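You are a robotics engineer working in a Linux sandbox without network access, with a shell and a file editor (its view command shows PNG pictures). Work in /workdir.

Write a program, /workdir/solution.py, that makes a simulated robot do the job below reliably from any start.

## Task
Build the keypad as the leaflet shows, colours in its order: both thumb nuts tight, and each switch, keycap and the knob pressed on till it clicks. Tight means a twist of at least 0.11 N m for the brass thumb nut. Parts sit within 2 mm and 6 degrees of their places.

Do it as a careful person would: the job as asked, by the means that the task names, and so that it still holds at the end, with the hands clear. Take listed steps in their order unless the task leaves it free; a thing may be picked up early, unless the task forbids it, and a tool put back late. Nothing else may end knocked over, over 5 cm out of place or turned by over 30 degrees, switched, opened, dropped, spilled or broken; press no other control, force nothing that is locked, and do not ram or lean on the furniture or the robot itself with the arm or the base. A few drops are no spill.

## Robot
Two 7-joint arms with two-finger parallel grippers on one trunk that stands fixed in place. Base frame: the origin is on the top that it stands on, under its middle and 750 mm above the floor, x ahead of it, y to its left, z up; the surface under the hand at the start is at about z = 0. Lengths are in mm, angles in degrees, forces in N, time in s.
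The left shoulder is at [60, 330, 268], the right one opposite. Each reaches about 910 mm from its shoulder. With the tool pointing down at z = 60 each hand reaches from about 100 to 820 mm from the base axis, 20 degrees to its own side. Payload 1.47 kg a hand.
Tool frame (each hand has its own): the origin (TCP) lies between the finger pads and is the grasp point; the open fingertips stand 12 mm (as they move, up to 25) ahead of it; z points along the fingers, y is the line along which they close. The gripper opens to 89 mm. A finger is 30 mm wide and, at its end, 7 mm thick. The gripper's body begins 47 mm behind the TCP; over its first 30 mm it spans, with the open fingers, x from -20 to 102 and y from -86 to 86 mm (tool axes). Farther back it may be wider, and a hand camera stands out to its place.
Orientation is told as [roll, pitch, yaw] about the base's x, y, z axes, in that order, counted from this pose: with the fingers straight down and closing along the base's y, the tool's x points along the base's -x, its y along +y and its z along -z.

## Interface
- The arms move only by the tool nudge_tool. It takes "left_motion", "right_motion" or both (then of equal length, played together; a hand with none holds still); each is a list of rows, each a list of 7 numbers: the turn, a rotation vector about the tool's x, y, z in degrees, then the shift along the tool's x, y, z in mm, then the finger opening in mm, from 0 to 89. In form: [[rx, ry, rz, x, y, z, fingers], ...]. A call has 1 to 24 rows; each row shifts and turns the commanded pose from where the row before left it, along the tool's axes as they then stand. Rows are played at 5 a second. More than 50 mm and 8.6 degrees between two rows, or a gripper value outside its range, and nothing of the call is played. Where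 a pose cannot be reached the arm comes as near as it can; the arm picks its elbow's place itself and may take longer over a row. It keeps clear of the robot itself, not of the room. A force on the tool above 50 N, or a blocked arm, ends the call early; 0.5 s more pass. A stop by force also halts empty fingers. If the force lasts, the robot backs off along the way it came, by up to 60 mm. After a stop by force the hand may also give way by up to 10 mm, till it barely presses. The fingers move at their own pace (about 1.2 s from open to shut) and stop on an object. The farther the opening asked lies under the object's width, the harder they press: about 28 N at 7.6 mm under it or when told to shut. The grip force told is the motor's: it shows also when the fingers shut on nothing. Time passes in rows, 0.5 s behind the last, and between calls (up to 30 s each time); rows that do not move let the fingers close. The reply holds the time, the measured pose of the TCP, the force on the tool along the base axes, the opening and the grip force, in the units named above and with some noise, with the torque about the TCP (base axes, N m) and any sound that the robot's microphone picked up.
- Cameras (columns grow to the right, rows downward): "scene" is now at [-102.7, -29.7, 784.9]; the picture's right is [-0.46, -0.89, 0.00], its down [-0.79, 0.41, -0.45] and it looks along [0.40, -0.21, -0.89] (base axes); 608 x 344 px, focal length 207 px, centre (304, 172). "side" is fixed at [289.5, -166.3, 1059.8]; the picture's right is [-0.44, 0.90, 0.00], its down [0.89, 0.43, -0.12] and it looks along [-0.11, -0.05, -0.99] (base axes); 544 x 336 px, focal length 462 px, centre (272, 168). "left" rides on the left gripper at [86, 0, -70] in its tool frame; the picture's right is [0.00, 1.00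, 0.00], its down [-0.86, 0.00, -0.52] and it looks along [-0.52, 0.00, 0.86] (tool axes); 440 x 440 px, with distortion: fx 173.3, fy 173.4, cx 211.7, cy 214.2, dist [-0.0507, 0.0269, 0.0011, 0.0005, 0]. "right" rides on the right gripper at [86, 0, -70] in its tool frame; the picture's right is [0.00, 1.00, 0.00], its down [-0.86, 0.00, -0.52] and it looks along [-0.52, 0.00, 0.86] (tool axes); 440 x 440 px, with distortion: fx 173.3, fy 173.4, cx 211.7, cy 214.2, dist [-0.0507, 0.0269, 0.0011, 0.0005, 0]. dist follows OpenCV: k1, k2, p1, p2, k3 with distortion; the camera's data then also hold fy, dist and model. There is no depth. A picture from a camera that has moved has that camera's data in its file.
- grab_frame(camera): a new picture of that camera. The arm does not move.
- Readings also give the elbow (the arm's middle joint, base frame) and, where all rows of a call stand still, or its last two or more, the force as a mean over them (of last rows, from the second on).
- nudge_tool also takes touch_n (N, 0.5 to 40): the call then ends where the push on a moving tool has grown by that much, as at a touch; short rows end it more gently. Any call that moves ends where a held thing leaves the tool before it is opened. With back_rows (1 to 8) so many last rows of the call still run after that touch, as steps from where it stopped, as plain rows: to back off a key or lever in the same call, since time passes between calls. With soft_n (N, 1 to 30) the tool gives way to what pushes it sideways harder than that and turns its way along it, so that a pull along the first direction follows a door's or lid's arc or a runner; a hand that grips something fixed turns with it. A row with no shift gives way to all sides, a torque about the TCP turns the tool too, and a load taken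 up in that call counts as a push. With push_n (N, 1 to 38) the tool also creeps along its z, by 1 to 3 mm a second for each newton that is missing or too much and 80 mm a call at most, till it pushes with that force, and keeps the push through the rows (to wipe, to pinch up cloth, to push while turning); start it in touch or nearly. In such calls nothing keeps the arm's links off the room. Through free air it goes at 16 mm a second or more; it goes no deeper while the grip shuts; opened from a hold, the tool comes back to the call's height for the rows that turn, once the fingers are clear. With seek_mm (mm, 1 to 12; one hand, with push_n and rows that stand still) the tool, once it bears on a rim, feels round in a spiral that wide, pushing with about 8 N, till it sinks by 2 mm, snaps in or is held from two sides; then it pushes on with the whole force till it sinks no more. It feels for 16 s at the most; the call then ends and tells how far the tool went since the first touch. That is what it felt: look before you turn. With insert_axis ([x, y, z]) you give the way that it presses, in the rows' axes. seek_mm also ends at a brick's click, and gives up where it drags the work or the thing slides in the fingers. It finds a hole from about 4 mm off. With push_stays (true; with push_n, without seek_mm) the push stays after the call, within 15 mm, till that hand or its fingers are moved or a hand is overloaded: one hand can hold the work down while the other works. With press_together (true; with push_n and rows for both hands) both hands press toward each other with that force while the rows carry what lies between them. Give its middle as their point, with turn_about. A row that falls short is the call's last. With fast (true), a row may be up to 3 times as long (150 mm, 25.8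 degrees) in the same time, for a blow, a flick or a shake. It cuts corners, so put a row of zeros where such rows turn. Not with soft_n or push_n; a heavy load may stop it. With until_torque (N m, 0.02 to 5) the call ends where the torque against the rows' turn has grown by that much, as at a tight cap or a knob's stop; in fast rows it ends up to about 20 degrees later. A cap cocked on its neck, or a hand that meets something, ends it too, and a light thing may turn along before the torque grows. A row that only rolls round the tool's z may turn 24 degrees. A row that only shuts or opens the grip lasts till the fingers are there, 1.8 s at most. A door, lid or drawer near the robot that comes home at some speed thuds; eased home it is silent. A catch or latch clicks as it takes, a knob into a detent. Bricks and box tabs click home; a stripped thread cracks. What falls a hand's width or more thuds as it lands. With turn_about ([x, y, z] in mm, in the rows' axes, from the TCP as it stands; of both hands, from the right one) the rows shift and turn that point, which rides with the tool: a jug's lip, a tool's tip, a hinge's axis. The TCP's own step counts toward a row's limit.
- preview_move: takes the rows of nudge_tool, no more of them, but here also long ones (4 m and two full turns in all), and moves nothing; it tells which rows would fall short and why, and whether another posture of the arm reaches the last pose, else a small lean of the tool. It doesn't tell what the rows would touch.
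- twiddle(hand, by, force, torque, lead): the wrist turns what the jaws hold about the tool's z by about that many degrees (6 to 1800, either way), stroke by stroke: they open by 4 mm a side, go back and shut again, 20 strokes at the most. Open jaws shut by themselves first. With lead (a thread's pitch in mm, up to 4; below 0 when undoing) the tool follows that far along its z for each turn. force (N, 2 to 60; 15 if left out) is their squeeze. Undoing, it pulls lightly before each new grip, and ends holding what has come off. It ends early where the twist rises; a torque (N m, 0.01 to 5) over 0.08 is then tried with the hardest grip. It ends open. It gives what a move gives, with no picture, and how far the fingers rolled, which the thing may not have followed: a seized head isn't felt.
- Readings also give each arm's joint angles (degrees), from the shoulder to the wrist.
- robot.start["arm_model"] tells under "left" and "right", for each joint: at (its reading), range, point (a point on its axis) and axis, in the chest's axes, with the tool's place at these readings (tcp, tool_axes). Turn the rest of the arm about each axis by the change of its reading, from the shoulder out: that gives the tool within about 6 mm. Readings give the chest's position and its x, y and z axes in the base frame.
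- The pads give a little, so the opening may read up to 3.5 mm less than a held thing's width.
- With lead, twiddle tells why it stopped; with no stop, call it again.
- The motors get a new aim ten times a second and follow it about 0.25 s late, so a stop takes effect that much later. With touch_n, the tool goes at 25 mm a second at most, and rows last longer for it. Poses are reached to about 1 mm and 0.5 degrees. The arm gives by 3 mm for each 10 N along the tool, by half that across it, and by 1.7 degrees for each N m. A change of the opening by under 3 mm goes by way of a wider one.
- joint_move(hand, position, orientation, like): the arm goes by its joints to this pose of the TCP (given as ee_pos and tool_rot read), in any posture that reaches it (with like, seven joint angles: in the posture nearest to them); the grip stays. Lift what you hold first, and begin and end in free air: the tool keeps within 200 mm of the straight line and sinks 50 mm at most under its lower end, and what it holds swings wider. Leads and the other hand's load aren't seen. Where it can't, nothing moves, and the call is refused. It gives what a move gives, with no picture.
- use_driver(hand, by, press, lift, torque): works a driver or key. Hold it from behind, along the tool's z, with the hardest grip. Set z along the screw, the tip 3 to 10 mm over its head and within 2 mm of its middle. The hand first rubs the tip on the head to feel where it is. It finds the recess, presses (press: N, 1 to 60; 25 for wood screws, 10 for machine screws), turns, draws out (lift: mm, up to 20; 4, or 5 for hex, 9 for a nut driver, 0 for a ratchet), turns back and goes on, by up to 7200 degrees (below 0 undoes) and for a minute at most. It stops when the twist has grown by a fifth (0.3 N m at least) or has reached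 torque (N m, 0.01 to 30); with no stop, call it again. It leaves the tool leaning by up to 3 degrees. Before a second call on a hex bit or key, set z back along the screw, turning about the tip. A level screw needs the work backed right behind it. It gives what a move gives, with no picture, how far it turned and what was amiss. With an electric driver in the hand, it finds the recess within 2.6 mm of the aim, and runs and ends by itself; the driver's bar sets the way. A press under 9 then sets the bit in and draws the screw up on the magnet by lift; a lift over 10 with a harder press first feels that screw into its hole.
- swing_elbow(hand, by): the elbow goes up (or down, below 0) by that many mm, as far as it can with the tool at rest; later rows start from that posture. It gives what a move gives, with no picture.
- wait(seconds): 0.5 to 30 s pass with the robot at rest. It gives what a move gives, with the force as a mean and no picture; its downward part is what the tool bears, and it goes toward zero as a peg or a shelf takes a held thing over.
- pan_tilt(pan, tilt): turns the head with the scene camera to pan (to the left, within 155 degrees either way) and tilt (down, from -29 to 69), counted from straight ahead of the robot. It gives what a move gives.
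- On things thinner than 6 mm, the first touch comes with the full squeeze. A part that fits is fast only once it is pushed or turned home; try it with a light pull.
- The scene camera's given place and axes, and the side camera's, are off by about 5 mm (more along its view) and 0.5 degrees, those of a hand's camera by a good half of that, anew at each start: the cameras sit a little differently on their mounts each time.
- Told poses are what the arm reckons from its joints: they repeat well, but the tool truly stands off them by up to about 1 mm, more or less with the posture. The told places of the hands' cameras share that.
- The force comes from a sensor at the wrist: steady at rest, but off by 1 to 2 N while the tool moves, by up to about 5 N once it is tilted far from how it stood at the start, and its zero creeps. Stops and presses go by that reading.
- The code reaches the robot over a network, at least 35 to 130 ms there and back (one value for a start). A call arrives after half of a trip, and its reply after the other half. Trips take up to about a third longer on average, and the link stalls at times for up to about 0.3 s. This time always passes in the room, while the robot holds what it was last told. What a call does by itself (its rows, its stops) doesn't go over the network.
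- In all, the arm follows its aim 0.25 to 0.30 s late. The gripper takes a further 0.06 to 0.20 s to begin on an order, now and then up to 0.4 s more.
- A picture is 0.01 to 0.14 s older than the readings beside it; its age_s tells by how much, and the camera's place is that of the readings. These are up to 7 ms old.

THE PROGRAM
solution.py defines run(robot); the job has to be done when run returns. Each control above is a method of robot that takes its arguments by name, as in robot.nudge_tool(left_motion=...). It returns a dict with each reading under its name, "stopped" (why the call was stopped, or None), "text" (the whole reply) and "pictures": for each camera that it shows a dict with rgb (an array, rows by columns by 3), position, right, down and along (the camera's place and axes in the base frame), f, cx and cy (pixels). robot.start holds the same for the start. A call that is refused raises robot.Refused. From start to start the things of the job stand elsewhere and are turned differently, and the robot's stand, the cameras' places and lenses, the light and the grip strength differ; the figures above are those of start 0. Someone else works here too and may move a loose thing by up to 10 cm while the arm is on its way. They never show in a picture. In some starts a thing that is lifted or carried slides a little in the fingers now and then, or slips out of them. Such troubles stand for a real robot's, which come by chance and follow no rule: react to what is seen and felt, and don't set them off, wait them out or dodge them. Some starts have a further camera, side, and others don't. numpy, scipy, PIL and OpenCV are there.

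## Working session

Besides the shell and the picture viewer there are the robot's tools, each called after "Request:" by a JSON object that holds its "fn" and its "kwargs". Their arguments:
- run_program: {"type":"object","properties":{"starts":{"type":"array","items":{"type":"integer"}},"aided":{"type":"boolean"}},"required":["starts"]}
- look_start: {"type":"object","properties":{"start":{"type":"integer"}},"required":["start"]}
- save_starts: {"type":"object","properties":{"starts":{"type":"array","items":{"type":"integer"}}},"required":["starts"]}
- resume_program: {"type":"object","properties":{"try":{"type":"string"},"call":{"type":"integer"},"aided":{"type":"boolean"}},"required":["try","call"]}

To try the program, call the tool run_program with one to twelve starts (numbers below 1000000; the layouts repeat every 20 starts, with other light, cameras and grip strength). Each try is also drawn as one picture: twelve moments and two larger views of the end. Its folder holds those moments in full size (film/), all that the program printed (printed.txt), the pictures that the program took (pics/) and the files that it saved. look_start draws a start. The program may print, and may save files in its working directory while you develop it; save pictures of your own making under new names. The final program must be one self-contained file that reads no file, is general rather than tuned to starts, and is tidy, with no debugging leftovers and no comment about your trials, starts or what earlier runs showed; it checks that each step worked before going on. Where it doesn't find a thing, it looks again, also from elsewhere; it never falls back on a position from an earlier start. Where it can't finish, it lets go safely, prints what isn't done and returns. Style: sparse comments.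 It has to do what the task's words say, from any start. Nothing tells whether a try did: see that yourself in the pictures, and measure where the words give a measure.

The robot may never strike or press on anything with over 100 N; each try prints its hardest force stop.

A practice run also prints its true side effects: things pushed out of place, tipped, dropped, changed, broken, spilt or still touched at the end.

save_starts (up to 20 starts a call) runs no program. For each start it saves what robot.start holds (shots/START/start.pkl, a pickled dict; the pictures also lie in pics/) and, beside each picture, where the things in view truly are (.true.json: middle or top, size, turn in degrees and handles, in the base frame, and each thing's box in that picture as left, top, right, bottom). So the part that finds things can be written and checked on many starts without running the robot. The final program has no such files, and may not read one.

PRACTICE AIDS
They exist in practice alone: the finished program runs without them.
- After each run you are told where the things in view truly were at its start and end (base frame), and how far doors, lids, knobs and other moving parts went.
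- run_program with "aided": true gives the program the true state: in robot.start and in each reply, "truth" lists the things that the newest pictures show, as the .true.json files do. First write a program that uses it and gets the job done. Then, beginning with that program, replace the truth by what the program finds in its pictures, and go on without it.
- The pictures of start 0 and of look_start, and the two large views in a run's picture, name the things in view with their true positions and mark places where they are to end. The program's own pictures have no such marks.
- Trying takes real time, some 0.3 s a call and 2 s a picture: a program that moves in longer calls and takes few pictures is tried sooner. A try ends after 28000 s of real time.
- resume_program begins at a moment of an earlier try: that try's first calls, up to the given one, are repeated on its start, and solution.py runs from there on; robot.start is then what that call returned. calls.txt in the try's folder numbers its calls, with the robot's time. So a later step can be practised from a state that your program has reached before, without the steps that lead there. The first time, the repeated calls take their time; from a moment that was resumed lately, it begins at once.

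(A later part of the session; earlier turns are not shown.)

```bash
cd /workdir; cat src/e_job.py
```

```text
# ---------------------------------------------------------------- gripping

BOARD_TOP, PLATE_TOP, STUD_TOP = 25.6, 30.6, 40.
# Width in the fingers, fingertips above its foot, its foot when home, and the top of what it goes on.
Fit = namedtuple('Fit', 'width rise home entry')
FITS = {'switch': Fit(13.5, 7.5, 25.7, PLATE_TOP), 'keycap': Fit(17.6, 4, 37, 41),
        'nut': Fit(15.5, 4, 35.5, STUD_TOP), 'knob': Fit(20.8, 6, 31.6, 45)}
FINGER = np.array([[x * half, y, z] for x in np.linspace(-1, 1, 7)
                   for half, y, z in ((13, 0, 0), (13, 7, 0), (16, 0, -4), (16, 8, -4), (16, 11, -12), (16, 17, -30))])
# The point lies between the fingertips. A grip that is not direct only serves to set the part down better.
Grip = namedtuple('Grip', 'cost point rot width span opening direct')


def unrolled(body, by):
    """A long part's axes, with its roll lessened by up to that angle; the fingers will take up the rest."""
    roll = np.degrees(np.arctan2(body.rot[2, 1], body.rot[2, 2]))
    return body.rot @ turn([-np.clip(roll, -by, by), 0, 0])


def board_grips(board):
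    """The thin board is taken by its encoder."""
    return [Grip(cost + 4 * by, board.at(ENCODER, 0, 1.2), unrolled(board, by) @ upright(yaw), 12, 12.5, 26, True)
            for (yaw, cost), by in product(((0, 0), (180, 60), (90, 90), (-90, 90)), (5, 10, 15))]


def plate_grips(plate):
    """The plate is best taken with most of it under the camera."""
    return [Grip(.5 * abs(x - 10) + 80 * (x < 0) + 60 - opening, plate.pos + rot @ [-x, 0, 6.5], rot, WIDTH, WIDTH, opening, True)
            for rot in (unrolled(plate, 4) @ upright(yaw) for yaw in (0, 180))
            for x, opening in product((0, -20, 20, -45, 45, -70, 70), (60, 52))]


def upright_grips(part, detour):
    """Keys are held square and off centre, so that the fingers will stay clear of the key that was set before."""
    shape, fit, grips = part.shape, FITS[part.shape.kind], []
    foot = part.at(0, 0, fit.rise - shape.height / 2)
    for angle, offset, gap in product(range(0, 360, 15), (0, 6, -6, 9, -9), (11, 6)):
        rot = upright(part.yaw + angle)
        span = shape.width * (1 if shape.round else abs(spin(angle)[0]).sum())
        direct = offset == 0 if shape.round else offset != 0 and angle % 90 == 0
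        cost = 2 * abs(offset) + 3 * (offset < 0) + 2 * (11 - gap) + (0 if direct else detour + 2 * (span - shape.width))
        grips.append(Grip(cost, foot + offset * rot[:, 0], rot, fit.width, span, span + gap, direct))
    return grips


def lean_of(axis):
    """Pitch of the tool that would stand this axis, given in the tool's axes, upright."""
    return np.degrees(np.arctan2(axis[0], -axis[2]))


def tipped_grips(part):
    """Grips across the part's axis, to stand it up; at a high cost also plain ones, to get it out of a corner."""
    axis, width = part.rot[:, 2], part.shape.width
    level = np.cross(axis, UP) if part.tilt < 170 else part.rot[:, 0]
    sides = [level / norm(level)] if part.shape.round else [side for side in part.rot.T[:2] if abs(side[2]) < .6]
    grips = [Grip(250, part.pos - 3 * UP, upright(yaw), 12, width + 7, width + 13, False) for yaw in range(0, 360, 30)]
    for side, sign, pitch, offset, gap in product(sides, (1, -1), (0, -15, 15), (0, -6, 6), (12, 7)):
        down = side * side[2] - UP
        down /= norm(down)
        rot = np.column_stack([np.cross(sign * side, down), sign * side, down]) @ turn([0, pitch, 0])
        lean = lean_of(axis @ rot)
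        cost = 2 * abs(lean - np.clip(lean, -20, 60)) + .3 * abs(pitch) + .3 * abs(lean) + 2 * abs(offset) + 2 * (12 - gap)
        grips.append(Grip(cost, part.pos + rot @ [offset, 0, 3], rot, width, width + gap - 4, width + gap, False))
    return grips


class Job:
    def __init__(self, robot):
        self.robot = robot
        self.hand = Hand(robot, 'right')
        self.bench = Bench(robot, self.hand)
        self.held = self.source = self.board = None
        self.bumps = []

    def plan(self, body, grips, goal):
        """The best grip that is clear of obstacles and lets the arm reach the goal: (grip, body in the tool), posture."""
        options = []
        for grip in grips:
            rot, local = grip.rot, FINGER + [0, grip.opening / 2, 0]
            fingers = grip.point + np.vstack([local, local * [1, -1, 1]]) @ rot.T
            lack = max(0, np.max(self.bench.height_at(fingers) + 1.2 - fingers[:, 2]))
            if lack < 4.5:
                pos = grip.point + (lack / rot[2, 2] - tip_ahead(grip.width)) * rot[:, 2]
                held = body.within(Body(pos, rot))
                clutter = self.bench.clutter_at(fingers[fingers[:, 2] < 24 - lack])
                bumps = sum(norm(pos - place) < 8 and abs(rot[:, 1] @ way) > .93 for place, way in self.bumps)
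                cost = grip.cost + 10 * lack + 300 * clutter.max(initial=0) + 8 * clutter.sum() + 100 * bumps
                poses = [(pos, rot), (pos - 45 * rot[:, 2], rot), *(goal(held) if grip.direct else [])]
                options.append((cost, poses, grip.opening, (grip, held)))
        return self.hand.choose(options)

    def take(self, body, plan, stayed, outline):
        """Go over the grip, make sure that the thing still lies there, and lift it."""
        hand = self.hand
        (grip, held), flipped = plan
        pos, rot = held.tool_for(body.pos, body.rot)
        if not 0 <= hand.opening - grip.opening < 2:
            hand.grip(grip.opening)
        hand.travel(pos - 45 * rot[:, 2], rot, flipped)
        if not stayed(self.bench.snap()):
            raise Trouble('it has moved')
        pos, rot = held.tool_for(body.pos, body.rot)
        hand.line(pos - 20 * rot[:, 2], rot, step=14)
        if not hand.line(pos, rot, step=5, touch_n=4) and norm(hand.pos - pos) > 2:
            self.bumps.append((pos, rot[:, 1]))
            if not hand.stopped:
                hand.refused.append((pos, rot))
            hand.line(hand.aim - 30 * rot[:, 2])
            raise Trouble('the fingers did not get down to it')
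        held.pos += (pos - hand.pos) @ rot * [1, 0, 1]
        hand.grip(0)
        if not grip.width - 2.5 < hand.width < grip.span + 2:
            self.bumps.append((pos, rot[:, 1]))
            hand.grip(grip.opening)
            raise Trouble('the fingers did not get it')
        side = held.rot[:, abs(held.rot[1]).argmax()]
        held.rot = turn(np.degrees(np.cross(side, [0, side[1], 0]))) @ held.rot
        self.held, self.source, hand.load = held, body, held.pos + outline @ held.rot.T
        self.bench.forget(body)
        hand.rise(max(TRAVEL_Z, hand.pos[2] + 50))

    def release(self, gap=9):
        self.held = self.hand.load = None
        self.hand.grip(self.hand.width + gap)

    def in_hand(self, edges=None, tint=None):
        return Body(self.hand.pos + self.hand.rot @ self.held.pos, self.hand.rot @ self.held.rot, edges, tint)

    def free_pose(self):
        """Tool pose that stands the held small part on a free place, as upright as the arm allows."""
        hand, held, options = self.hand, self.held, []
        lean, fingers = lean_of(held.rot[:, 2]), FINGER + [0, 0, tip_ahead(hand.width)]
        for (cost, place), yaw, share in product(self.bench.free_places(hand.pos), range(0, 360, 30), (1, .8, 0)):
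            rot = upright(yaw) @ turn([0, share * np.clip(lean, -20, 60), 0])
            lowest = min((fingers @ rot[2]).min(), rot[2] @ held.pos - self.source.shape.depth(rot @ held.rot))
            pos = at_height(place - rot @ held.pos, MAT_Z + .5 - lowest)
            body = hand.hull(pos, rot)[0]
            if np.min(body[:, 2] - self.bench.height_at(body)) > 12:
                options.append((cost + 4 * (1 - share) * abs(lean), [(pos, rot), (pos + 55 * UP, rot)], None, (pos, rot)))
        return hand.choose(options)[0]

    def set_down(self):
        """Put a long part back where it lay, a small one on a free place."""
        hand, source = self.hand, self.source
        pos, rot = self.free_pose() if isinstance(source, Part) else self.held.tool_for(source.pos, source.rot)
        hand.travel(pos + 55 * UP, rot)
        hand.line(pos + 12 * UP, rot)
        hand.line(pos, rot, step=3, touch_n=3)
        self.note_loose()
        self.release()
        hand.line(hand.aim - 25 * rot[:, 2] + 10 * UP, step=12)
        hand.rise()

    def note_loose(self):
        """Remember where to look first for what is leaving the fingers."""
        if isinstance(self.source, Part):
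            self.bench.expect(self.source.shape, self.in_hand().pos)
        else:
            self.bench.high_views = []

    # ------------------------------------------------------------ board and plate

    def lay(self, finder, grips, base, top, thick):
        """Put the board or the plate over the studs, onto the base."""
        hand, bench = self.hand, self.bench
        body, views = bench.locate_long(finder)
        if bench.lies_home(body, top):
            return body
        bench.scan(views, body.pos, 130, body)

        def over_studs(held, z, x=0., y=0.):
            return held.tool_for(at_height(base.at(x, y, 0), z), spin(base.yaw))

        plan = self.plan(body, grips(body), lambda held: [over_studs(held, z) for z in (top, 65)])
        bench.sight(base, *over_studs(plan[0][1], 60), plan[1])
        self.take(body, plan, lambda view: bench.refit(body, views, view), box_edges(0, 0, LENGTH + 4, WIDTH + 4, -thick, 20)[:, :3])
        while hand.room(hand.pos, hand.rot) < 5 and hand.pos[2] < 200:
            hand.rise(hand.pos[2] + 40)
        hand.travel(*over_studs(self.held, 65))
        carried = self.in_hand(body.edges, body.tint)
        fit_edges([carried], [bench.snap()], (5, 3, 2, 1.5), .1 * np.r_[1, 1, 1, 1 - abs(base.rot[:2, 0]), 1])
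        self.held, start = carried.within(hand), STUD_TOP + thick + 3
        for x, y in sorted(product(.7 * np.arange(-3, 4), .6 * np.arange(-2, 3)), key=lambda shift: np.hypot(shift[0], 1.3 * shift[1])):
            hand.line(*over_studs(self.held, start + 3, x, y), step=8)
            hand.line(*over_studs(self.held, top, x, y), step=2, touch_n=3)
            if self.in_hand().pos[2] < STUD_TOP - 5.5:
                break
        else:
            raise Trouble('it would not go over the studs')
        self.release(12)
        hand.rise()
        body.pos, body.rot = at_height(base.pos, top), base.rot
        if not bench.lies_home(bench.measure([body])[0], top):
            bench.high_views = []
            raise Trouble('it does not lie flat on the case')
        return body

    def mount_board(self):
        self.board = self.lay(find_board, board_grips, self.bench.case, BOARD_TOP, BOARD_THICK)

    def mount_plate(self):
        plate = self.lay(find_plate, plate_grips, self.board, PLATE_TOP, PLATE_THICK)
        self.bench.keypad = Body(at_height(plate.pos, PLATE_TOP), spin(plate.yaw), PLATE_EDGES)

    # ------------------------------------------------------------ the small parts

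    def pose_over(self, held, x, foot, shape):
        """Tool pose that brings a held part over a place of the row, the fingers' overhang toward the knob."""
        keypad = self.bench.keypad
        rot = keypad.rot @ upright(180 * (held.pos[0] < 3))
        return at_height(keypad.at(x, 0, 0), foot + shape.height / 2) - rot @ held.pos, rot

    def fetch(self, name, x):
        """Get a part into the fingers; one that lies tipped or hemmed in is first stood on a free place."""
        bench = self.bench
        for detours in range(6):
            part, views = bench.find(name)
            grips = upright_grips(part, 70 + 60 * detours) if part.tilt < 8 else tipped_grips(part)
            plan = self.plan(part, grips, lambda held: [self.pose_over(held, x, 35, part.shape)])
            self.take(part, plan, lambda view: bench.confirm(part, views, view), part.shape.points[::8])
            if plan[0][0].direct:
                return
            self.set_down()
        raise Trouble('it would not stand upright')

    def bring(self, name, x):
        """Fetch a part and hold it over its place, as measured from there."""
        hand, shape = self.hand, SHAPES[name]
        self.fetch(name, x)
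        pos, rot = self.pose_over(self.held, x, 62, shape)
        views = []
        for place in (pos - 70 * rot[:, 0], pos):
            if place is pos or hand.strain(place, rot, hand.flipped) < np.inf:
                hand.travel(place, rot)
                views.append(self.bench.snap())
        self.bench.track_keypad(views, x if shape.kind in ('switch', 'nut') else None)
        hand.line(*self.pose_over(self.held, x, FITS[shape.kind].entry + 3, shape), step=7)
        hand.sounds.clear()

    def foot_height(self):
        return self.in_hand().pos[2] - self.source.shape.height / 2

    @property
    def clicked(self):
        return self.hand.sounds.count('snap') > self.hand.sounds.count('pop')

    def insert(self, x):
        """Lower the held part softly into its place."""
        hand, shape = self.hand, self.source.shape
        home = FITS[shape.kind].home

        def entered():
            return self.clicked or self.foot_height() < home + 3.2

        if shape.kind == 'keycap':
            # A keycap that latches while it is gripped can lever its switch out, so it is only set on the stem.
            hand.line(at_height(hand.aim, self.pose_over(self.held, x, home + 1, shape)[0][2]), step=1.5, soft_n=2)
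            if entered():
                return
        hand.push({'switch': 6, 'knob': 8}.get(shape.kind, 4), 12)
        for _ in range(2):
            if not entered() and shape.kind != 'keycap':
                hand.push(9, 8, seek_mm=3)
        done = entered()
        hand.push(1, 3)
        if not done:
            raise Trouble('it would not go in')

    def press(self, held, x, shape):
        """Press on a part with the shut fingers till it clicks."""
        hand = self.hand
        pos, rot = self.pose_over(held, x, 0, shape)
        hand.grip(0)
        for force in (12, 17):
            if not self.clicked:
                hand.sync()
                hand.line(at_height(pos, FITS[shape.kind].home + shape.height + 4 + tip_ahead(0)), rot, step=8)
                hand.push(4, 5)
                hand.push(force, 6)
                hand.push(1, 4)
                hand.line(hand.aim + 8 * UP)

    def snap_on(self, name, x):
        """Set a switch, a keycap or the knob and press it on. If no click comes, lift it a little and begin again."""
        hand, shape = self.hand, SHAPES[name]
        self.bring(name, x)
        held, outline, fit = self.held, hand.load, FITS[shape.kind]
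        for _ in range(3):
            self.insert(x)
            self.release()
            hand.line(hand.aim + (shape.height + 3) * UP, step=10)
            if not self.clicked:
                self.press(held, x, shape)
            if self.clicked:
                return hand.rise()
            hand.grip(shape.width + 9)
            hand.sync()
            hand.line(*self.pose_over(held, x, fit.home + .5, shape), step=5, touch_n=4)
            self.held, hand.load = held, outline
            hand.grip(0)
            hand.line(*self.pose_over(held, x, fit.home + 5, shape), step=2)
        raise Trouble('it did not click')

    def tighten(self):
        """Turn the nut on in short strokes; gives the twist that it took, in N m."""
        reply = self.robot.twiddle(hand=self.hand.side, by=720, force=15, torque=.17, lead=1.)
        self.hand.read(reply)
        self.hand.sync()
        slipped_at = re.search(r'about ([\d.]+) N m', reply['text'])
        return .17 if 'rose to the torque' in reply['text'] else float(slipped_at[1]) if slipped_at else 0.

    def screw_on(self, x):
        """Run a thumb nut down its stud in long strokes of the wrist, then tighten it."""
        hand, shape = self.hand, SHAPES['brass nut']
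        self.bring(shape.name, x)
        self.insert(x)
        held, outline = self.held, hand.load
        lowest = self.pose_over(held, x, PLATE_TOP, shape)[0][2]
        for _ in range(8):
            turned = hand.roll_to(168, until_torque=.08)
            if 'torque' in hand.stopped:
                break
            hand.grip(26)
            hand.line(at_height(hand.aim, max(lowest, hand.aim[2] - turned / 360)))
            hand.roll_to(-168)
            hand.grip(0)
        self.held = hand.load = None
        tight = any(self.tighten() > .115 for _ in range(3)) and hand.pos[2] < lowest + 2.5
        if not tight:
            hand.grip(0)
            if hand.line(hand.aim + 12 * UP, step=2, touch_n=4):
                self.held, hand.load = held, outline
                raise Trouble('it did not take the thread')
        hand.grip(26)
        hand.rise()
        if not tight:
            raise Stuck('it does not get tight')

    # ------------------------------------------------------------ the whole job

    def recover(self):
        """Lift the hand and put down what it holds."""
        if self.held and self.hand.load is None:
            self.note_loose()
            self.held = None
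        self.hand.sync()
        self.hand.rise()
        if self.held:
            self.set_down()

    def attempt(self, title, step, *arguments):
        for _ in range(8):
            try:
                self.recover()
                return step(*arguments)
            except (Trouble, Dropped, self.robot.Refused) as error:
                print(f'{title}: {error}')
        raise Stuck('it went wrong too often')

    def build(self):
        """Take the leaflet's steps in their order; gives those that are not done."""
        steps = [('the circuit board', self.mount_board), ('the plate', self.mount_plate),
                 ('the first thumb nut', self.screw_on, -STUD), ('the second thumb nut', self.screw_on, STUD)]
        keys = [('the switches, the keycaps and the knob',)]
        try:
            Hand(self.robot, 'left').park()
            self.attempt('finding the case', self.bench.explore)
            order = self.attempt('reading the leaflet', self.bench.read_leaflet)
            parts = [(f'{colour} {kind}', x) for kind in ('switch', 'keycap') for colour, x in zip(order, HOLES)]
            steps, keys = steps + [(f'the {name}', self.snap_on, name, x) for name, x in (*parts, ('black knob', ENCODER))], []
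            while steps:
                self.attempt(*steps[0])
                del steps[0]
        except Stuck as error:
            print(f'Giving up: {error}')
        return [step[0] for step in steps + keys]

    def withdraw(self):
        for _ in range(3):
            with suppress(Trouble, Dropped, self.robot.Refused):
                self.recover()
                return self.hand.rise(200)
        if self.held:
            self.hand.line(at_height(self.hand.aim, tip_ahead(0) + 3), step=4, touch_n=3)
            self.release()
            self.hand.rise(200)
```

```bash
cd /workdir; cat src/a_arm.py
```

```text
"""Builds the keypad with the right hand and its camera. Lengths in mm, angles in degrees."""
import re
from collections import namedtuple
from contextlib import suppress
from itertools import permutations, product

import cv2
import numpy as np
from scipy.optimize import least_squares
from scipy.spatial.transform import Rotation

UP = np.array([0., 0., 1.])
TOOL_DOWN = np.diag([-1., 1., -1.])
TRAVEL_Z = 90.


class Trouble(Exception):
    """A step that went wrong and can be tried again."""


class Dropped(Exception):
    """What was held has left the fingers."""


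class Stuck(Exception):
    """A step that cannot be done."""


def turn(vector):
    return cv2.Rodrigues(np.radians(np.array(vector, float)))[0]


def turn_of(matrix):
    return Rotation.from_matrix(matrix).as_rotvec(degrees=True)


def spin(yaw):
    return turn([0, 0, yaw])


def upright(yaw):
    return spin(yaw) @ TOOL_DOWN


def heading(vector):
    return np.degrees(np.arctan2(vector[1], vector[0]))


def tilt_of(vector):
    return np.degrees(np.arccos(np.clip(vector[2], -1, 1)))


def wrap(angle, period=360):
    return (angle + period / 2) % period - period / 2


def norm(vector):
    return np.linalg.norm(vector, axis=-1)


def at_height(point, z):
    return np.array([point[0], point[1], z])


def tip_ahead(opening):
    """How far the fingertips stand ahead of the TCP."""
    return np.sqrt(55 ** 2 - (opening / 2 - 9) ** 2) - 29.9


# ---------------------------------------------------------------- the arm

class Chain:
    """Kinematics of one arm, to choose postures and to foresee joint moves."""

    def __init__(self, model, origin, axes):
        self.axes = np.array(model['axis']) @ axes
        self.axes /= norm(self.axes)[:, None]
        self.points = np.array(model['point']) @ axes + origin
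        self.tcp = np.array(model['tcp']) @ axes + origin
        self.tool = (np.array(model['tool_axes']) @ axes).T
        self.rest = np.array(model['at'])
        self.low, self.high = np.array(model['range']).T
        self.shoulder = self.points[0]

    def forward(self, joints):
        rot, shift, points, axes = np.eye(3), np.zeros(3), [], []
        for axis, point, angle in zip(self.axes, self.points, joints - self.rest):
            points.append(rot @ point + shift)
            axes.append(rot @ axis)
            rot = rot @ turn(axis * angle)
            shift = points[-1] - rot @ point
        return rot @ self.tcp + shift, rot @ self.tool, np.array(points), np.array(axes)

    def solve(self, pos, rot, like):
        low, high = self.low + 5, self.high - 5
        stiff = np.array([.3, .03, .3, .03, .6, .03, .003]) ** 2
        joints = np.clip(like, low, high)
        for i in range(40):
            tcp, tool, points, axes = self.forward(joints)
            miss = np.r_[pos - tcp, 3.5 * turn_of(rot @ tool.T)]
            if i > 15 and norm(miss) < .5:
                return joints
            jac = np.vstack([np.radians(np.cross(axes, tcp - points).T), 3.5 * axes.T])
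            pull = stiff * (i < 15)
            free = np.ones(7, bool)
            for _ in range(2):
                part = jac * free
                step = np.linalg.solve(part.T @ part + np.diag(pull + .01), part.T @ miss + free * pull * (like - joints))
                free &= ~((joints <= low) & (step < 0) | (joints >= high) & (step > 0))
            joints = np.clip(joints + step * min(1, 25 / (abs(step).max() + 1e-9)), low, high)
        return None

    def needs_flip(self, pos, rot):
        """Close to the shoulder the tool only points down with the wrist folded over."""
        return norm((pos - 247 * rot[:, 2] - self.shoulder)[:2]) < 226

    def posture(self, pos, rot, flipped):
        """Joint angles for a pose and how strained they are; None where it is out of reach."""
        wrist = (pos - 247 * rot[:, 2] - self.shoulder)[:2]
        bearing = heading(wrist)
        roll = wrap(bearing + 90 - heading(rot[:, 1]) + (30 if flipped else 180))
        like = np.array([bearing, -15, 0, 145, 155 * flipped, 40 - 80 * flipped, np.clip(roll, -150, 150)])
        if flipped and bearing > -50 and norm(wrist) > 185:
            like[:3] += [-55, 27, 55]  # with the elbow out, the shoulder does not spin round as the hand goes down
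        joints = self.solve(pos, rot, like)
        if joints is None or (joints[4] > 90) != flipped:
            return None, np.inf
        room = np.minimum(joints - self.low, self.high - joints)
        return joints, np.maximum(0, [30, 20, 20, 8, 15, 20, 35] - room).sum() + .2 * abs(joints[4] - like[4])


class Hand:
    WRIST = np.array([[102, y, z] for y in (-30, 30) for z in (-50, -90)]
                     + [[x, y, z] for x, y in ((45, 0), (-45, 0), (0, 55), (0, -55)) for z in (-85, -250)], float)

    def __init__(self, robot, side):
        start = robot.start
        self.robot, self.side = robot, side
        self.chain = Chain(start['arm_model'][side], np.array(start['chest position']), np.array(start['chest axes']))
        self.wall = None
        self.load = None
        self.sounds, self.refused = [], []
        self.read(start)
        self.sync()
        self.opening = min(self.width, 89.)

    def read(self, reply):
        key = self.side + '_'
        self.pos = np.array(reply[key + 'ee_pos'], float)
        self.rot = Rotation.from_euler('xyz', reply[key + 'tool_rot'], degrees=True).as_matrix() @ TOOL_DOWN
        self.force = np.array(reply[key + 'wrist_force'], float)
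        self.width = reply[key + 'gripper_width']
        self.joints = np.array(reply[key + 'joint angles'], float)
        self.stopped = reply.get('stopped') or ''
        for line in reply['text'].split('\n'):
            if line.startswith('heard:'):
                self.sounds += line[6:].replace(',', ' ').split()
        if self.load is not None and (self.width < 8 or 'left the tool' in self.stopped):
            self.load = None
            raise Dropped('it slipped out of the fingers')

    def sync(self):
        """Take the measured pose as the commanded one."""
        self.aim, self.aim_rot = self.pos, self.rot

    @property
    def flipped(self):
        return bool(abs(self.joints[4]) > 90)

    def follow(self, poses, **options):
        """One call through the poses; each row makes up for the rounding of those before it."""
        rows, aim, aim_rot = [], self.aim, self.aim_rot
        for pos, rot in poses:
            step = np.round(np.r_[turn_of(aim_rot.T @ rot), (pos - aim) @ aim_rot], 1)
            aim, aim_rot = aim + aim_rot @ step[3:], aim_rot @ turn(step[:3])
            rows.append([float(value) for value in (*step, self.opening)])
        self.read(self.robot.nudge_tool(**{self.side + '_motion': rows}, **options))
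        self.aim, self.aim_rot = aim, aim_rot
        if self.stopped or 'push_n' in options or norm(aim - self.pos) > 6:
            self.sync()

    def stay(self, count, **options):
        self.follow([(self.aim, self.aim_rot)] * count, **options)

    def grip(self, opening):
        self.opening = opening
        self.stay(1)

    def push(self, force, count, **options):
        self.stay(count, push_n=force, **(options or {'soft_n': 1}))

    def line(self, pos, rot=None, step=25., **options):
        """Straight move; tells whether the tool got there."""
        shift, twist = pos - self.aim, np.zeros(3) if rot is None else turn_of(self.aim_rot.T @ rot)
        count = int(max(norm(shift) / step, norm(twist) / 8)) + 1
        poses = [(self.aim + share * shift, self.aim_rot @ turn(share * twist)) for share in np.arange(1, count + 1) / count]
        for i in range(0, count, 24):
            self.follow(poses[i:i + 24], **options)
            if self.stopped:
                return False
        return norm(self.pos - pos) < 3

    def roll_to(self, angle, **options):
        """Turn the last joint to an angle; gives the size of that turn."""
        by = angle - self.joints[6]
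        self.follow([(self.aim, self.aim_rot @ spin(part)) for part in np.linspace(0, by, int(abs(by) / 23.8) + 2)[1:]], **options)
        return by

    def rise(self, z=TRAVEL_Z):
        for _ in range(3):
            if self.pos[2] < z - 6:
                self.line(at_height(self.aim, z))

    def hull(self, pos, rot, opening=None):
        """Outer points of the hand's body, and of its fingertips with what they hold."""
        opening = self.opening if opening is None else opening
        signs, tip = np.array(list(product((-1, 1), (-1, 1), (1,)))), tip_ahead(opening)
        body = np.vstack([self.WRIST, signs * [16, 41 + opening / 2, tip - 59]])
        body = ((body + body[:, None]) / 2)[np.triu_indices(len(body))]
        tips = np.vstack([signs * [15, 7 + opening / 2, tip], *([] if self.load is None else [self.load])])
        return pos + body @ rot.T, pos + tips @ rot.T

    def room(self, pos, rot, opening=None):
        """Least distance of the hand and its load from the leaflet, the robot's stands and things on the table."""
        body, tips = self.hull(pos, rot, opening)
        x, y, _ = np.vstack(self.hull(pos, rot, 89)).T  # the robot guards its shoulders as if the fingers were open
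        gaps = [body[:, 2] - 26, np.hypot(x - self.chain.shoulder[0], abs(y) - abs(self.chain.shoulder[1])) - 64]
        x, y, z = np.vstack([body, tips]).T
        gaps.append(np.hypot(x, y) - np.where(abs(z - 92) < 30, 74, 52))
        if self.wall is not None:
            gaps.append(np.max([.866 * (self.wall[0] - x) + .5 * z, z - 235, np.minimum(y - self.wall[1], z - 45)], 0))
        return min(gap.min() for gap in gaps)

    def lowest(self, pos, rot):
        return np.vstack(self.hull(pos, rot))[:, 2].min()

    def strain(self, pos, rot, flipped, opening=None):
        """Cost of standing at a pose; infinite where the hand can't be."""
        room = self.room(pos, rot, opening)
        to_other_arm = norm((pos - self.chain.shoulder * [1, -1, 1])[:2])
        if room < 1 or to_other_arm < (245 if flipped else 175) or self.chain.needs_flip(pos, rot) and not flipped:
            return np.inf
        if any(norm(pos - place) < 20 and norm(rot - way).max() < .08 for place, way in self.refused):
            return np.inf
        joints, strain = self.chain.posture(pos, rot, flipped)
        return strain if joints is None else strain + 2 * max(0, 15 - room) + .03 * abs(joints - self.joints).max()

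    def choose(self, options):
        """The cheapest of (cost, poses, opening, result), and the wrist posture that serves all its poses."""
        least, choice = np.inf, None
        for cost, poses, opening, result in sorted(options, key=lambda option: option[0]):
            for flipped in (False, True) if self.load is None else (self.flipped,):
                total = cost + 40 * (flipped != self.flipped)
                for pos, rot in poses:
                    if total < least:
                        total += self.strain(pos, rot, flipped, opening)
                if total < least:
                    least, choice = total, (result, flipped)
        if choice is None:
            raise Trouble('the arm cannot get there')
        return choice

    def swing(self, pos, rot, joints):
        angles = Rotation.from_matrix(rot @ TOOL_DOWN).as_euler('xyz', degrees=True)
        self.read(self.robot.joint_move(hand=self.side, position=[float(v) for v in pos],
                                        orientation=[float(v) for v in angles], like=[float(v) for v in joints]))
        self.aim, self.aim_rot = np.array(pos, float), rot
        if self.stopped or norm(self.pos - pos) > 6:
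            self.sync()
        if norm(self.pos - pos) > 6:
            raise Trouble('the arm was stopped on its way')

    def hop(self, pos, rot, depth=0):
        """Joint move in the present posture, split where its arc would come close to something."""
        joints, _ = self.chain.posture(pos, rot, self.flipped)
        if joints is None:
            raise Trouble('a place is out of reach')
        path = [self.chain.forward(self.joints + (joints - self.joints) * t)[:2] for t in np.linspace(0, 1, 13)]
        rooms = [self.room(*pose) for pose in path]
        lows = [self.lowest(*pose) for pose in path]
        if min(rooms) > min(15, rooms[0] - 2, rooms[-1] - 2) and min(lows) > min(60, lows[0] - 3, lows[-1] - 3):
            with suppress(self.robot.Refused):
                return self.swing(pos, rot, joints)
        if depth == 3:
            raise Trouble('no free way for the arm')
        middle, way = (self.pos + pos) / 2, path[6][1]
        for lift, out in product((10, 50, 110, 180), (0, 25, -25, 50, -50, 100)):
            via = middle + [out, 0, lift]
            if self.room(via, way) > 22 and self.strain(via, way, self.flipped) < np.inf:
                self.hop(via, way, depth + 1)
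                return self.hop(pos, rot, depth + 1)
        raise Trouble('no free way for the arm')

    def travel(self, pos, rot, flipped=None):
        pos = np.array(pos, float)
        flipped = self.flipped if flipped is None else flipped
        for lift in (0, 80, 120):
            try:
                self.rise(self.pos[2] + lift)
                if flipped != self.flipped:
                    self.fold(flipped)
                return self.hop(pos, rot)
            except Trouble as error:
                failure = error
        self.refused.append((pos, rot))
        raise failure

    def fold(self, flipped):
        """Change the wrist's posture high above the work, where its wide swing is harmless."""
        for reach, z in ((215, 310), (250, 340), (290, 380)):
            pos, rot = at_height(self.chain.shoulder, z) + [reach, 0, 0], upright(90)
            joints, _ = self.chain.posture(pos, rot, flipped)
            with suppress(self.robot.Refused):
                self.hop(pos, rot)
                return self.swing(pos, rot, joints)
        raise Trouble('the wrist would not change its posture')

    def park(self):
        """Draw an idle arm in and swing it to its own side."""
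        self.rise(380)
        start = heading(self.aim - self.chain.shoulder)
        rot = spin(-start) @ self.aim_rot
        for bearing in np.linspace(start, np.copysign(50, self.chain.shoulder[1]), 3):
            self.line(at_height(self.chain.shoulder, 380) + spin(bearing) @ [300, 0, 0], spin(bearing) @ rot, step=45)
```

```bash
cd /workdir; cat src/d_bench.py; cat exp/dbg.py; cat exp/r4.py; cat lg.sh lg1.sh
```

```text
# ---------------------------------------------------------------- the work place

class Bench:
    """What is known of the work place, and the ways to look at it."""

    def __init__(self, robot, hand):
        self.robot, self.hand = robot, hand
        self.correction = np.zeros(6)
        self.ground = table(11, 1.)
        self.clutter = np.zeros(self.ground.shape[:2], np.float32)
        self.parts, self.high_views = [], []
        self.mat = self.case = self.keypad = self.white = None

    def snap(self):
        hand = self.hand
        picture = self.robot.grab_frame(camera=hand.side)['pictures'][hand.side]
        return View(picture, hand.pos, hand.rot, hand.width, self.correction)

    def look(self, point, z=TRAVEL_Z, back=View.MOUNT[0], yaw=None):
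        """Picture of a point with the TCP about that far past it; by default from straight above."""
        options = []
        for angle, past in product(range(0, 360, 30), (0, 25, 55, 86, 110, 125)):
            pose = at_height(point, z) - past * upright(angle)[:, 0], upright(angle)
            options.append((.5 * abs(past - back) + (0 if yaw is None else abs(wrap(angle - yaw))), [pose], None, pose))
        for _ in range(3):
            pose, flipped = self.hand.choose(options)
            with suppress(Trouble):
                self.hand.travel(*pose, flipped)
                return self.snap()
        raise Trouble('the camera cannot get there')

    def survey(self, points, z):
        """Pictures that show all the points well, as far as the arm can get to them."""
        views = []
        for point in points:
            ring = point + np.insert(disc(20), 2, 0, 1)
            if not any(view.sharpness(point) > .65 * view.sharpness(at_height(view.eye, point[2])) and view.sees(view.project(ring)).all()
                       for view in views):
                with suppress(Trouble):
                    views.append(self.look(point, z))
        return views

    def overview(self, x=230.):
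        self.high_views = self.survey([np.array([x, y, 0]) for y in range(-620, 141, 40)], 260)

    def explore(self):
        """Find the case and the mat, and calibrate the camera's mount on the case."""
        for x in (230., 300., 170.):
            self.overview(x)
            self.case, case_score = find_case(self.high_views)
            self.mat, mat_score = find_mat(self.high_views, self.case)
            if case_score > .08 and mat_score > .1:
                break
        else:
            raise Trouble('the case is not to be seen')
        fit_edges([self.case, self.mat], self.high_views, (4, 2))
        self.hand.wall = self.mat.at(-130, MAT_SIZE[1] / 2 + 9, 0)
        views = self.high_views + [self.look(self.case.pos, 105, 0, self.case.yaw + angle) for angle in (180, 270, 0, 60)]
        fit_edges([self.case], views, (8, 5, 3, 2, 1.5), LEVEL, FREE)
        fit_edges([self.mat], views, (3, 2))
        greys = mosaic(views, grid(self.mat.at(-320, -80, 0), *self.mat.rot.T[:2], (640, 160), 4))
        self.white = np.median(greys, (0, 1)) / np.median(greys, (0, 1)).mean()

    def read_leaflet(self):
        """The colours of the keys, from the leaflet's view of the keypad from above."""
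        slope, along = self.mat.rot @ [0, .5, .866], self.mat.rot[:, 0]
        page = grid(at_height(self.mat.at(-120, MAT_SIZE[1] / 2 + 9, 0), 3), slope, along, (110, 460), 1.)
        frame = [(0, y, 98, 3, weight) for offset, weight in ((7.5, -1), (12.5, 2), (17, -1)) for y in (-offset, offset)]
        frame += [(x, 0, 3, 24, weight) for offset, weight in ((49.5, 1), (54, -1)) for x in (-offset, offset)]
        for x, z in ((200, 100), (170, 130), (60, 100), (-80, 100)):
            view = self.look(self.mat.at(x, 68, 0), z, 0, self.mat.yaw + 180)
            score, centre, _ = locate(-blueness(mosaic([view], page) / self.white), page, frame, (90,))
            keys = [mosaic([view], grid(centre + .46 * x * along - 3 * (slope + along), slope, along, (6.5, 6.5), .5)) for x in HOLES]
            paper = np.median(mosaic([view], grid(centre - 25 * along + 17 * slope, slope, along, (6, 50))), (0, 1)) + 1
            tints = [chroma(key.mean((0, 1)) / paper) for key in keys]
            fits = [{'white': -norm(tint), **{name: tint @ spin(hue)[:2, 0] for name, hue in HUES.items()}} for tint in tints]
            order = max(permutations(COLOURS), key=lambda order: sum(fit[name] for fit, name in zip(fits, order)))
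            if score > .4 and all(fit[name] > (-.15 if name == 'white' else .8 * norm(tint)) for fit, name, tint in zip(fits, order, tints)):
                return order
        raise Trouble('the leaflet could not be read')

    def measure(self, guesses):
        """Look closely at a long part; gives the guess that fits it best, and the pictures."""
        first = guesses[0]
        views = [self.look(first.pos)]
        for side in (-1, 1):
            with suppress(Trouble):
                views.append(self.look(first.at(80 * side, 40 * side, 0)))
        for body in guesses:
            if self.case.covers(body.pos, 60, 30):
                body.plain_reach = 0  # on the case only its colour tells the board's rim from the case's
            fit_edges([body], views, (12, 8, 5, 3, 2, 1.5), FREE)
        return max(guesses, key=lambda body: body.match), views

    def locate_long(self, finder):
        """Find the board or the plate from above and measure it from close by."""
        for attempt in range(4):
            if attempt or not self.high_views:
                self.overview((230., 230., 160., 290.)[attempt])
            guesses = finder(self.high_views)
            for body in guesses:
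                fit_edges([body], self.high_views, (6, 4, 2), FREE * .3)
            body, views = self.measure(guesses)
            if body.match > .45:
                return body, views
        raise Trouble('it is not to be seen')

    def refit(self, body, views, view):
        """Add a new picture to a long part's fit; tells whether it still lay where it was."""
        probe = Body(body.pos, body.rot, body.edges, body.tint)
        fit_edges([probe], [view], (5, 3, 2))
        if probe.match < .4 or max(norm(probe.at(x, 0, 0) - body.at(x, 0, 0)) for x in (-STUD, STUD)) > 2.5:
            self.high_views = []
            return False
        fit_edges([body], views + [view], (2, 1.5), FREE)
        return True

    def sight(self, body, pos, rot, flipped):
        """Measure a level body in the posture of the coming step, since the arm's errors differ with the posture."""
        views = []
        for shift in (-70, 0, -140):
            with suppress(Trouble):
                self.hand.travel(pos + shift * rot[:, 0], rot, flipped)
                views.append(self.snap())
        if views:
            body.rot = spin(body.yaw)
            fit_edges([body], views, (6, 4, 2, 1.5), UPRIGHT)

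    def lies_home(self, body, top):
        misses = [body.at(x, 0, 0) - at_height(self.case.at(x, 0, 0), top) for x in (-STUD, STUD)]
        return body.match > .4 and np.all(np.abs(misses) < [2.5, 2.5, 5])

    def track_keypad(self, views, first_free):
        """Measure the keypad by the plate's rim and the holes that are still free."""
        keypad = self.keypad
        rim = (abs(PLATE_EDGES[:, 1]) > 10) | (abs(PLATE_EDGES[:, 0]) > 90)
        keypad.edges = PLATE_EDGES[rim | (PLATE_EDGES[:, 0] > (np.inf if first_free is None else first_free - 9))]
        fit_edges([keypad], views, (4, 2, 1.5), LEVEL * .04)

    def height_at(self, points):
        top = 26 if self.keypad is None else 50
        return np.max([floor_at(self.mat, points, 2), 13 * self.case.covers(points, 226, 66), top * self.case.covers(points, 217, 48)], 0)

    def clutter_at(self, points, image=None):
        cells = np.clip(np.int32(points - self.ground[0, 0] + .5)[..., :2], 0, np.array(self.clutter.shape) - 1)
        return (self.clutter if image is None else image)[cells[..., 0], cells[..., 1]]

    def scan(self, views, centre, reach, ignored=None):
        """Renew the map of obstacles around a point; gives the spots there that may be small parts."""
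        row, column = np.int32(centre - self.ground[0, 0])[:2]
        window = np.s_[max(0, row - reach - 40):max(1, row + reach + 40), max(0, column - reach - 40):max(1, column + reach + 40)]
        points = self.ground[window]
        image = mosaic(views, points)
        known = cv2.erode(np.uint8(image.sum(-1) > 0), np.ones((5, 5))) > 0
        known &= ~self.case.covers(points, 226, 66) & (points[..., 0] < self.hand.wall[0] + 2)
        known &= (norm(points[..., :2] - self.hand.chain.shoulder[:2]) > 70) & (norm(points[..., :2]) > 54)
        if ignored:
            known &= ~ignored.covers(points, LENGTH + 12, WIDTH + 12)
        bulk = bulk_map(image, known, floor_at(self.mat, points) > 0)
        fresh = known & (norm((points - centre)[..., :2]) < reach)
        self.clutter[window][fresh] = bulk[fresh]
        energy = cv2.GaussianBlur(bulk, (0, 0), 5.5)
        return points[fresh & (energy == cv2.dilate(energy, np.ones((19, 19)))) & (energy > .08)]

    def search(self, centre, reach, margin, z=120):
        """List the small parts around a point, up to a margin beside the mat."""
        def wanted(points):
            return (norm((points - centre)[..., :2]) < reach) & self.mat.covers(points, *np.add(MAT_SIZE, 2 * margin))

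        points = self.ground[60:280:40, ::40].copy()
        points[1::2] = points[1::2, ::-1]
        views = self.survey([point for row in points[[4, 1, 2, 3, 0, 5]] for point in row[wanted(row)]], z)
        spots = [spot for spot in self.scan(views, centre, reach) if wanted(spot)]
        finds = [recognise(views, spot, self.mat, self.white, False) for spot in spots]
        self.parts = [part for part in self.parts if not wanted(part.pos)] + [part for part in finds if part and part.credit > .05]

    def inspect(self, guess, least):
        """Look closely at a listed place and correct the list; gives the part there and its pictures."""
        self.parts.remove(guess)
        views = [self.look(guess.pos)]
        spots = [spot for spot in self.scan(views, guess.pos, 50) if norm((spot - guess.pos)[:2]) < 16]
        spot = min(spots, key=lambda spot: norm(spot - guess.pos), default=guess.pos)
        part = recognise(views, spot, self.mat, self.white, False)
        if part and spots and may_lean(part, self.mat):
            views.append(self.look(spot, 75, 0, heading(views[0].rot[:, 1])))
            part = recognise(views, spot, self.mat, self.white, True)
        if not part or part.credit < least:
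            return None, views
        part.visits = guess.visits + 1
        self.parts = [other for other in self.parts if norm(other.pos - part.pos) > 10] + [part]
        return part, views

    def confirm(self, part, views, view):
        """Add a new picture to a small part's fit; tells whether it still lay where it was."""
        before, patch = part.pos, Patch(view, part.pos, self.mat)
        patches = patches_at(views, part.pos, self.mat, 2) + [patch]
        part.fit(patches, FREE if part.tilt > 1 else UPRIGHT)
        floor = min((0, MAT_Z), key=lambda z: abs(part.pos[2] - part.shape.height / 2 - z))
        if part.tilt < 1 and abs(part.pos[2] - part.shape.height / 2 - floor) < 2.5:
            part.pos = at_height(part.pos, floor + part.shape.height / 2)
            part.fit(patches, LEVEL)
        alone = Part(part.shape, part.pos, part.rot).fit([patch], LEVEL)
        return alone.match > .12 and norm(alone.pos - part.pos) < 1.5 and norm((part.pos - before)[:2]) < 3

    def paint(self, point, radius, value):
        row, column = np.int32(point - self.ground[0, 0])[:2].tolist()
        cv2.circle(self.clutter, (column, row), radius, value, -1)

    def forget(self, part):
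        if part in self.parts:
            self.parts.remove(part)
            self.paint(part.pos, 15, 0)

    def expect(self, shape, pos):
        part = Part(shape, at_height(pos, 11), np.eye(3))
        part.match = part.edge = 1
        self.parts.append(part)
        self.paint(pos, 10, .3)

    def find(self, name):
        """Inspect the likeliest places for a part, and search anew, ever wider, while it is at none of them."""
        shape, lost = SHAPES[name], []

        def promise(part):
            if part.shape is shape:
                return 1 + part.credit - .1 * part.visits
            alike = {part.shape.colour, shape.colour}
            unsure = not part.visits and part.match < SURE
            return part.credit * (not part.visits) * (len(alike) == 1 or unsure and alike in ({'white', 'black'}, {'yellow', 'brass'}))

        if not self.parts:
            self.search(self.mat.pos, 600, 40)
        for least, z in ((.35, 120), (.3, 90), (.2, 140), (.2, None)):
            while max(map(promise, self.parts), default=0) > .05:
                guess = max(self.parts, key=promise)
                part, views = self.inspect(guess, least)
                if part and part.shape is shape:
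                    return part, views
                if guess.shape is shape and guess.credit > .45 and not lost:
                    lost.append(guess)
                    self.search(guess.pos, 130, 130)
            if z:
                self.search(self.mat.pos, 600, 130, z)
        raise Stuck(f'the {name} is not to be seen')

    def free_places(self, near):
        """Clear places on the mat, the nearest first."""
        crowd = cv2.dilate(self.clutter, cv2.getStructuringElement(cv2.MORPH_ELLIPSE, (57, 57)))
        points = self.ground[::20, ::20].reshape(-1, 3)
        points = points[(floor_at(self.mat, points, -22) > 0) & ~self.case.covers(points, 290, 130)]
        costs = 400 * np.maximum(.07, self.clutter_at(points, crowd)) + .05 * norm(points - near)
        return [(costs[i], at_height(points[i], MAT_Z)) for i in np.argsort(costs)[:24]]


import pickle, time
say_print = print
class Spy:
    """Practice wrapper: keeps truth, clock and pictures for offline checks."""
    def __init__(s, robot):
        s.r = robot; s.start = robot.start; s.Refused = robot.Refused; s.T = []; s.clock = robot.start['clock']; s.log = []; s.ev = []; s.out = open('log.txt', 'w'); s.n = 0; s.cap = 1750
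    def __getattr__(s, k):
        def call(**kw):
            try: r = getattr(s.r, k)(**kw)
            except s.Refused as e:
                s.say('REFUSED', k, {a: np.round(b).astype(int).tolist() for a, b in kw.items() if isinstance(b, list) and 'motion' not in a}, str(e)[:100]); raise
            s.n += 1; s.clock = r.get('clock', s.clock)
            if s.clock > s.cap: raise SystemError('clock cap')
            if k == 'grab_frame': s.T = r.get('truth', []); s.pic = r['pictures']['right']
            h = [l for l in r['text'].split('\n') if l.startswith(('heard', 'stopped', 'seek', 'fingers rolled'))]
            if h: s.say('  *', k, {a: b for a, b in kw.items() if not isinstance(b, list) and a != 'hand'}, r.get('right_ee_pos'), r.get('right_wrist_force'), ' | '.join(x.replace('(right hand)', '').replace('the force on the tool changed by as much as was asked', 'touch').split('; the commanded')[0][:150] for x in h))
            return r
        return call
    def say(s, *a):
        print('%4.0f #%d' % (s.clock, s.n), *[np.round(x, 2) if isinstance(x, (np.ndarray, float, np.floating)) else x for x in a], file=s.out, flush=True)
    def true(s, name, near=None):
        c = [t for t in s.T if t['name'].replace('key switch', 'switch').replace('thumb ', '').replace('volume', 'black') == name]
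        return min(c, key=lambda t: 0 if near is None else norm(np.array(t['centre']) - near), default=None)

def spy_on(robot):
    np.set_printoptions(suppress=True, linewidth=200)
    R = Spy(robot); job = Job(R); b = job.bench; h = job.hand; tag = ['']
    def hook(obj, name, after=None, before=None):
        f = getattr(obj, name)
        def g(*a, **k):
            t = time.process_time(); tag.append(name)
            if before: before(*a)
            try: r = f(*a, **k)
            finally: tag.pop()
            if after: after(r, time.process_time() - t, *a)
            return r
        setattr(obj, name, g)
    def snapped(v, t):
        R.log.append(dict(tag='/'.join(tag), pos=h.pos, rot=h.rot, q=h.joints, w=h.width, cam={k: v for k, v in R.pic.items() if k != 'rgb'}, truth=R.T, corr=b.correction.copy(), clock=R.clock,
                          held=job.held and (job.held.pos.copy(), job.held.rot, getattr(job.source, 'shape', None) and job.source.shape.name)))
    hook(b, 'snap', snapped)
    def vs(p):
        t = R.true(p.shape.name, p.pos)
        return (p.shape.name, p.pos, 'tilt', round(p.tilt), 'm', p.match, 'e', p.edge) + (('err', p.pos - t['centre'], 0 if p.shape.round else round(wrap(p.yaw - t['yaw'], 90), 1), t['tilt']) if t else ())
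    def tl(n):
        t = R.true(n); return (t['centre'], t['yaw'], t['tilt']) if t else None
    hook(b, 'explore', lambda r, t: R.say('explore', t, b.case.pos, b.case.yaw, b.case.match, b.mat.pos, b.correction, len(R.log)))
    hook(b, 'read_leaflet', lambda r, t: R.say('leaflet', t, r))
    hook(b, 'measure', lambda r, t, G: R.say('measure', t, r[0].pos, r[0].yaw, r[0].tilt, np.array([g.match for g in G]), tl('circuit board' if G[0].tint else 'switch plate')))
    hook(b, 'refit', lambda r, t, body, *a: R.say('refit', r, body.pos, body.yaw, body.tilt, body.match, tl('circuit board' if body.tint else 'switch plate')))
    hook(b, 'search', lambda r, t, *a: R.say('search', t, *a, len(R.log), ', '.join('%s %.2f %d %d' % (p.shape.name, p.credit, *p.pos[:2]) for p in b.parts)))
    hook(b, 'inspect', lambda r, t, g, *a: R.say('inspect', t, g.shape.name, len(r[1]), *(vs(r[0]) if r[0] else (None, g.pos))))
    hook(b, 'confirm', lambda r, t, p, *a: R.say('confirm', r, *vs(p)))
    hook(b, 'track_keypad', lambda r, t, *a: R.say('keypad', b.keypad.pos, b.keypad.yaw, b.keypad.match, h.flipped))
    hook(job, 'plan', lambda r, t, *a: R.say('plan', t, r[0][1].pos, 'open', r[0][0].opening, 'direct', r[0][0].direct, 'flip', r[1], 'yaw', heading(r[0][0].rot[:, 1]) - 90))
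    hook(job, 'take', lambda r, t, *a: R.say('took', h.width))
    hook(b, 'sight', lambda r, t, body, *a: R.say('sight', body.pos, body.yaw, body.match, a[2]))
    hook(h, 'fold', lambda r, t, *a: R.say('fold', *a))
    hook(h, 'push', lambda r, t, *a: R.say('  push', *a, h.pos, h.force, job.held and job.foot_height()))
    hook(job, 'release', before=lambda *a: R.say('release', h.pos, h.force, job.held and job.in_hand().pos, job.held and job.in_hand().tilt))
    def hold(r, t, *a):
        l = R.log[-1]; at = l['pos'] + l['rot'] @ job.held.pos; t = R.true(job.source.shape.name, at)
        if t: R.say('hold err', (t['centre'] - at) @ h.rot, t['tilt'])
    hook(job, 'bring', hold)
    hook(job, 'tighten', lambda r, t: R.say('tighten', r, h.pos))
    hook(job, 'set_down', before=lambda: R.say('set down'))
    hook(job, 'attempt', before=lambda *a: R.say('==', a[0]))
    globals()['print'] = lambda m, *a, **k: say_print(m, *a, **k) if k else (R.say('TROUBLE', str(m)[:130]), say_print(str(m)[:130], *a))
    fe = globals()['fit_edges']
    def fit_spy(bodies, views, reaches, *a):
        p = bodies[0].pos, bodies[0].rot; fe(bodies, views, reaches, *a)
        if len(tag) <= 2 and job.held and len(views) == 1 and not isinstance(job.source, Part): R.say('in hand', (bodies[0].pos - p[0]) @ p[1], turn_of(p[1].T @ bodies[0].rot), bodies[0].match, bodies[0].pos, tl('circuit board' if bodies[0].tint else 'switch plate'))
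    globals()['fit_edges'] = fit_spy
    return R, job

def guarded(R, f):
    import traceback
    try: f()
    except Exception: say_print(traceback.format_exc()[-700:])
    finally: pickle.dump(R.log, open('log.pkl', 'wb')); R.say('end'); say_print('clock', R.clock)

def run(robot):
    R, job = spy_on(robot); h = job.hand
    def go():
        undone = job.build()
        say_print('undone', undone[:1], len(undone))
        if not undone and R.n % 2:
            R.say('== inject'); name, x = 'purple keycap', HOLES[5]; shape = SHAPES[name]
            def bring(name, x):
                held = Body([-6, 0, 23.1], np.eye(3)); job.source = Part(shape, [0, 0, 0], np.eye(3))
                h.grip(27); h.travel(*job.pose_over(held, x, 62, shape)); h.line(*job.pose_over(held, x, 37, shape), step=5, touch_n=4)
                h.grip(0); job.held, h.load = held, held.pos[None]; h.sounds.clear()
                h.line(*job.pose_over(held, x, 42, shape), step=2)
            job.bring = bring
            try: job.snap_on(name, x)
            finally: say_print('inject', h.sounds)
        job.withdraw()
    guarded(R, go)
#!/bin/bash
# lg.sh RUN PATTERN [WIDTH]
for d in $(ls -d runs/$(printf %03d $1)_* | sort -V); do echo "--- $d"; grep -E "$2" $d/log.txt | sed 's/  */ /g;s/\[ /[/g;s/ \]/]/g' | cut -c1-${3:-170}; done
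#!/bin/bash
# lg1.sh RUN START FROM TO [EXCLUDE] [WIDTH]
awk -v a=$3 -v b=$4 '$1>=a && $1<=b' runs/$(printf %03d $1)_start$2/log.txt | grep -vE "${5:-^$}" | sed 's/  */ /g;s/\[ /[/g;s/ \]/]/g;s/^ //' | cut -c1-${6:-170}
```

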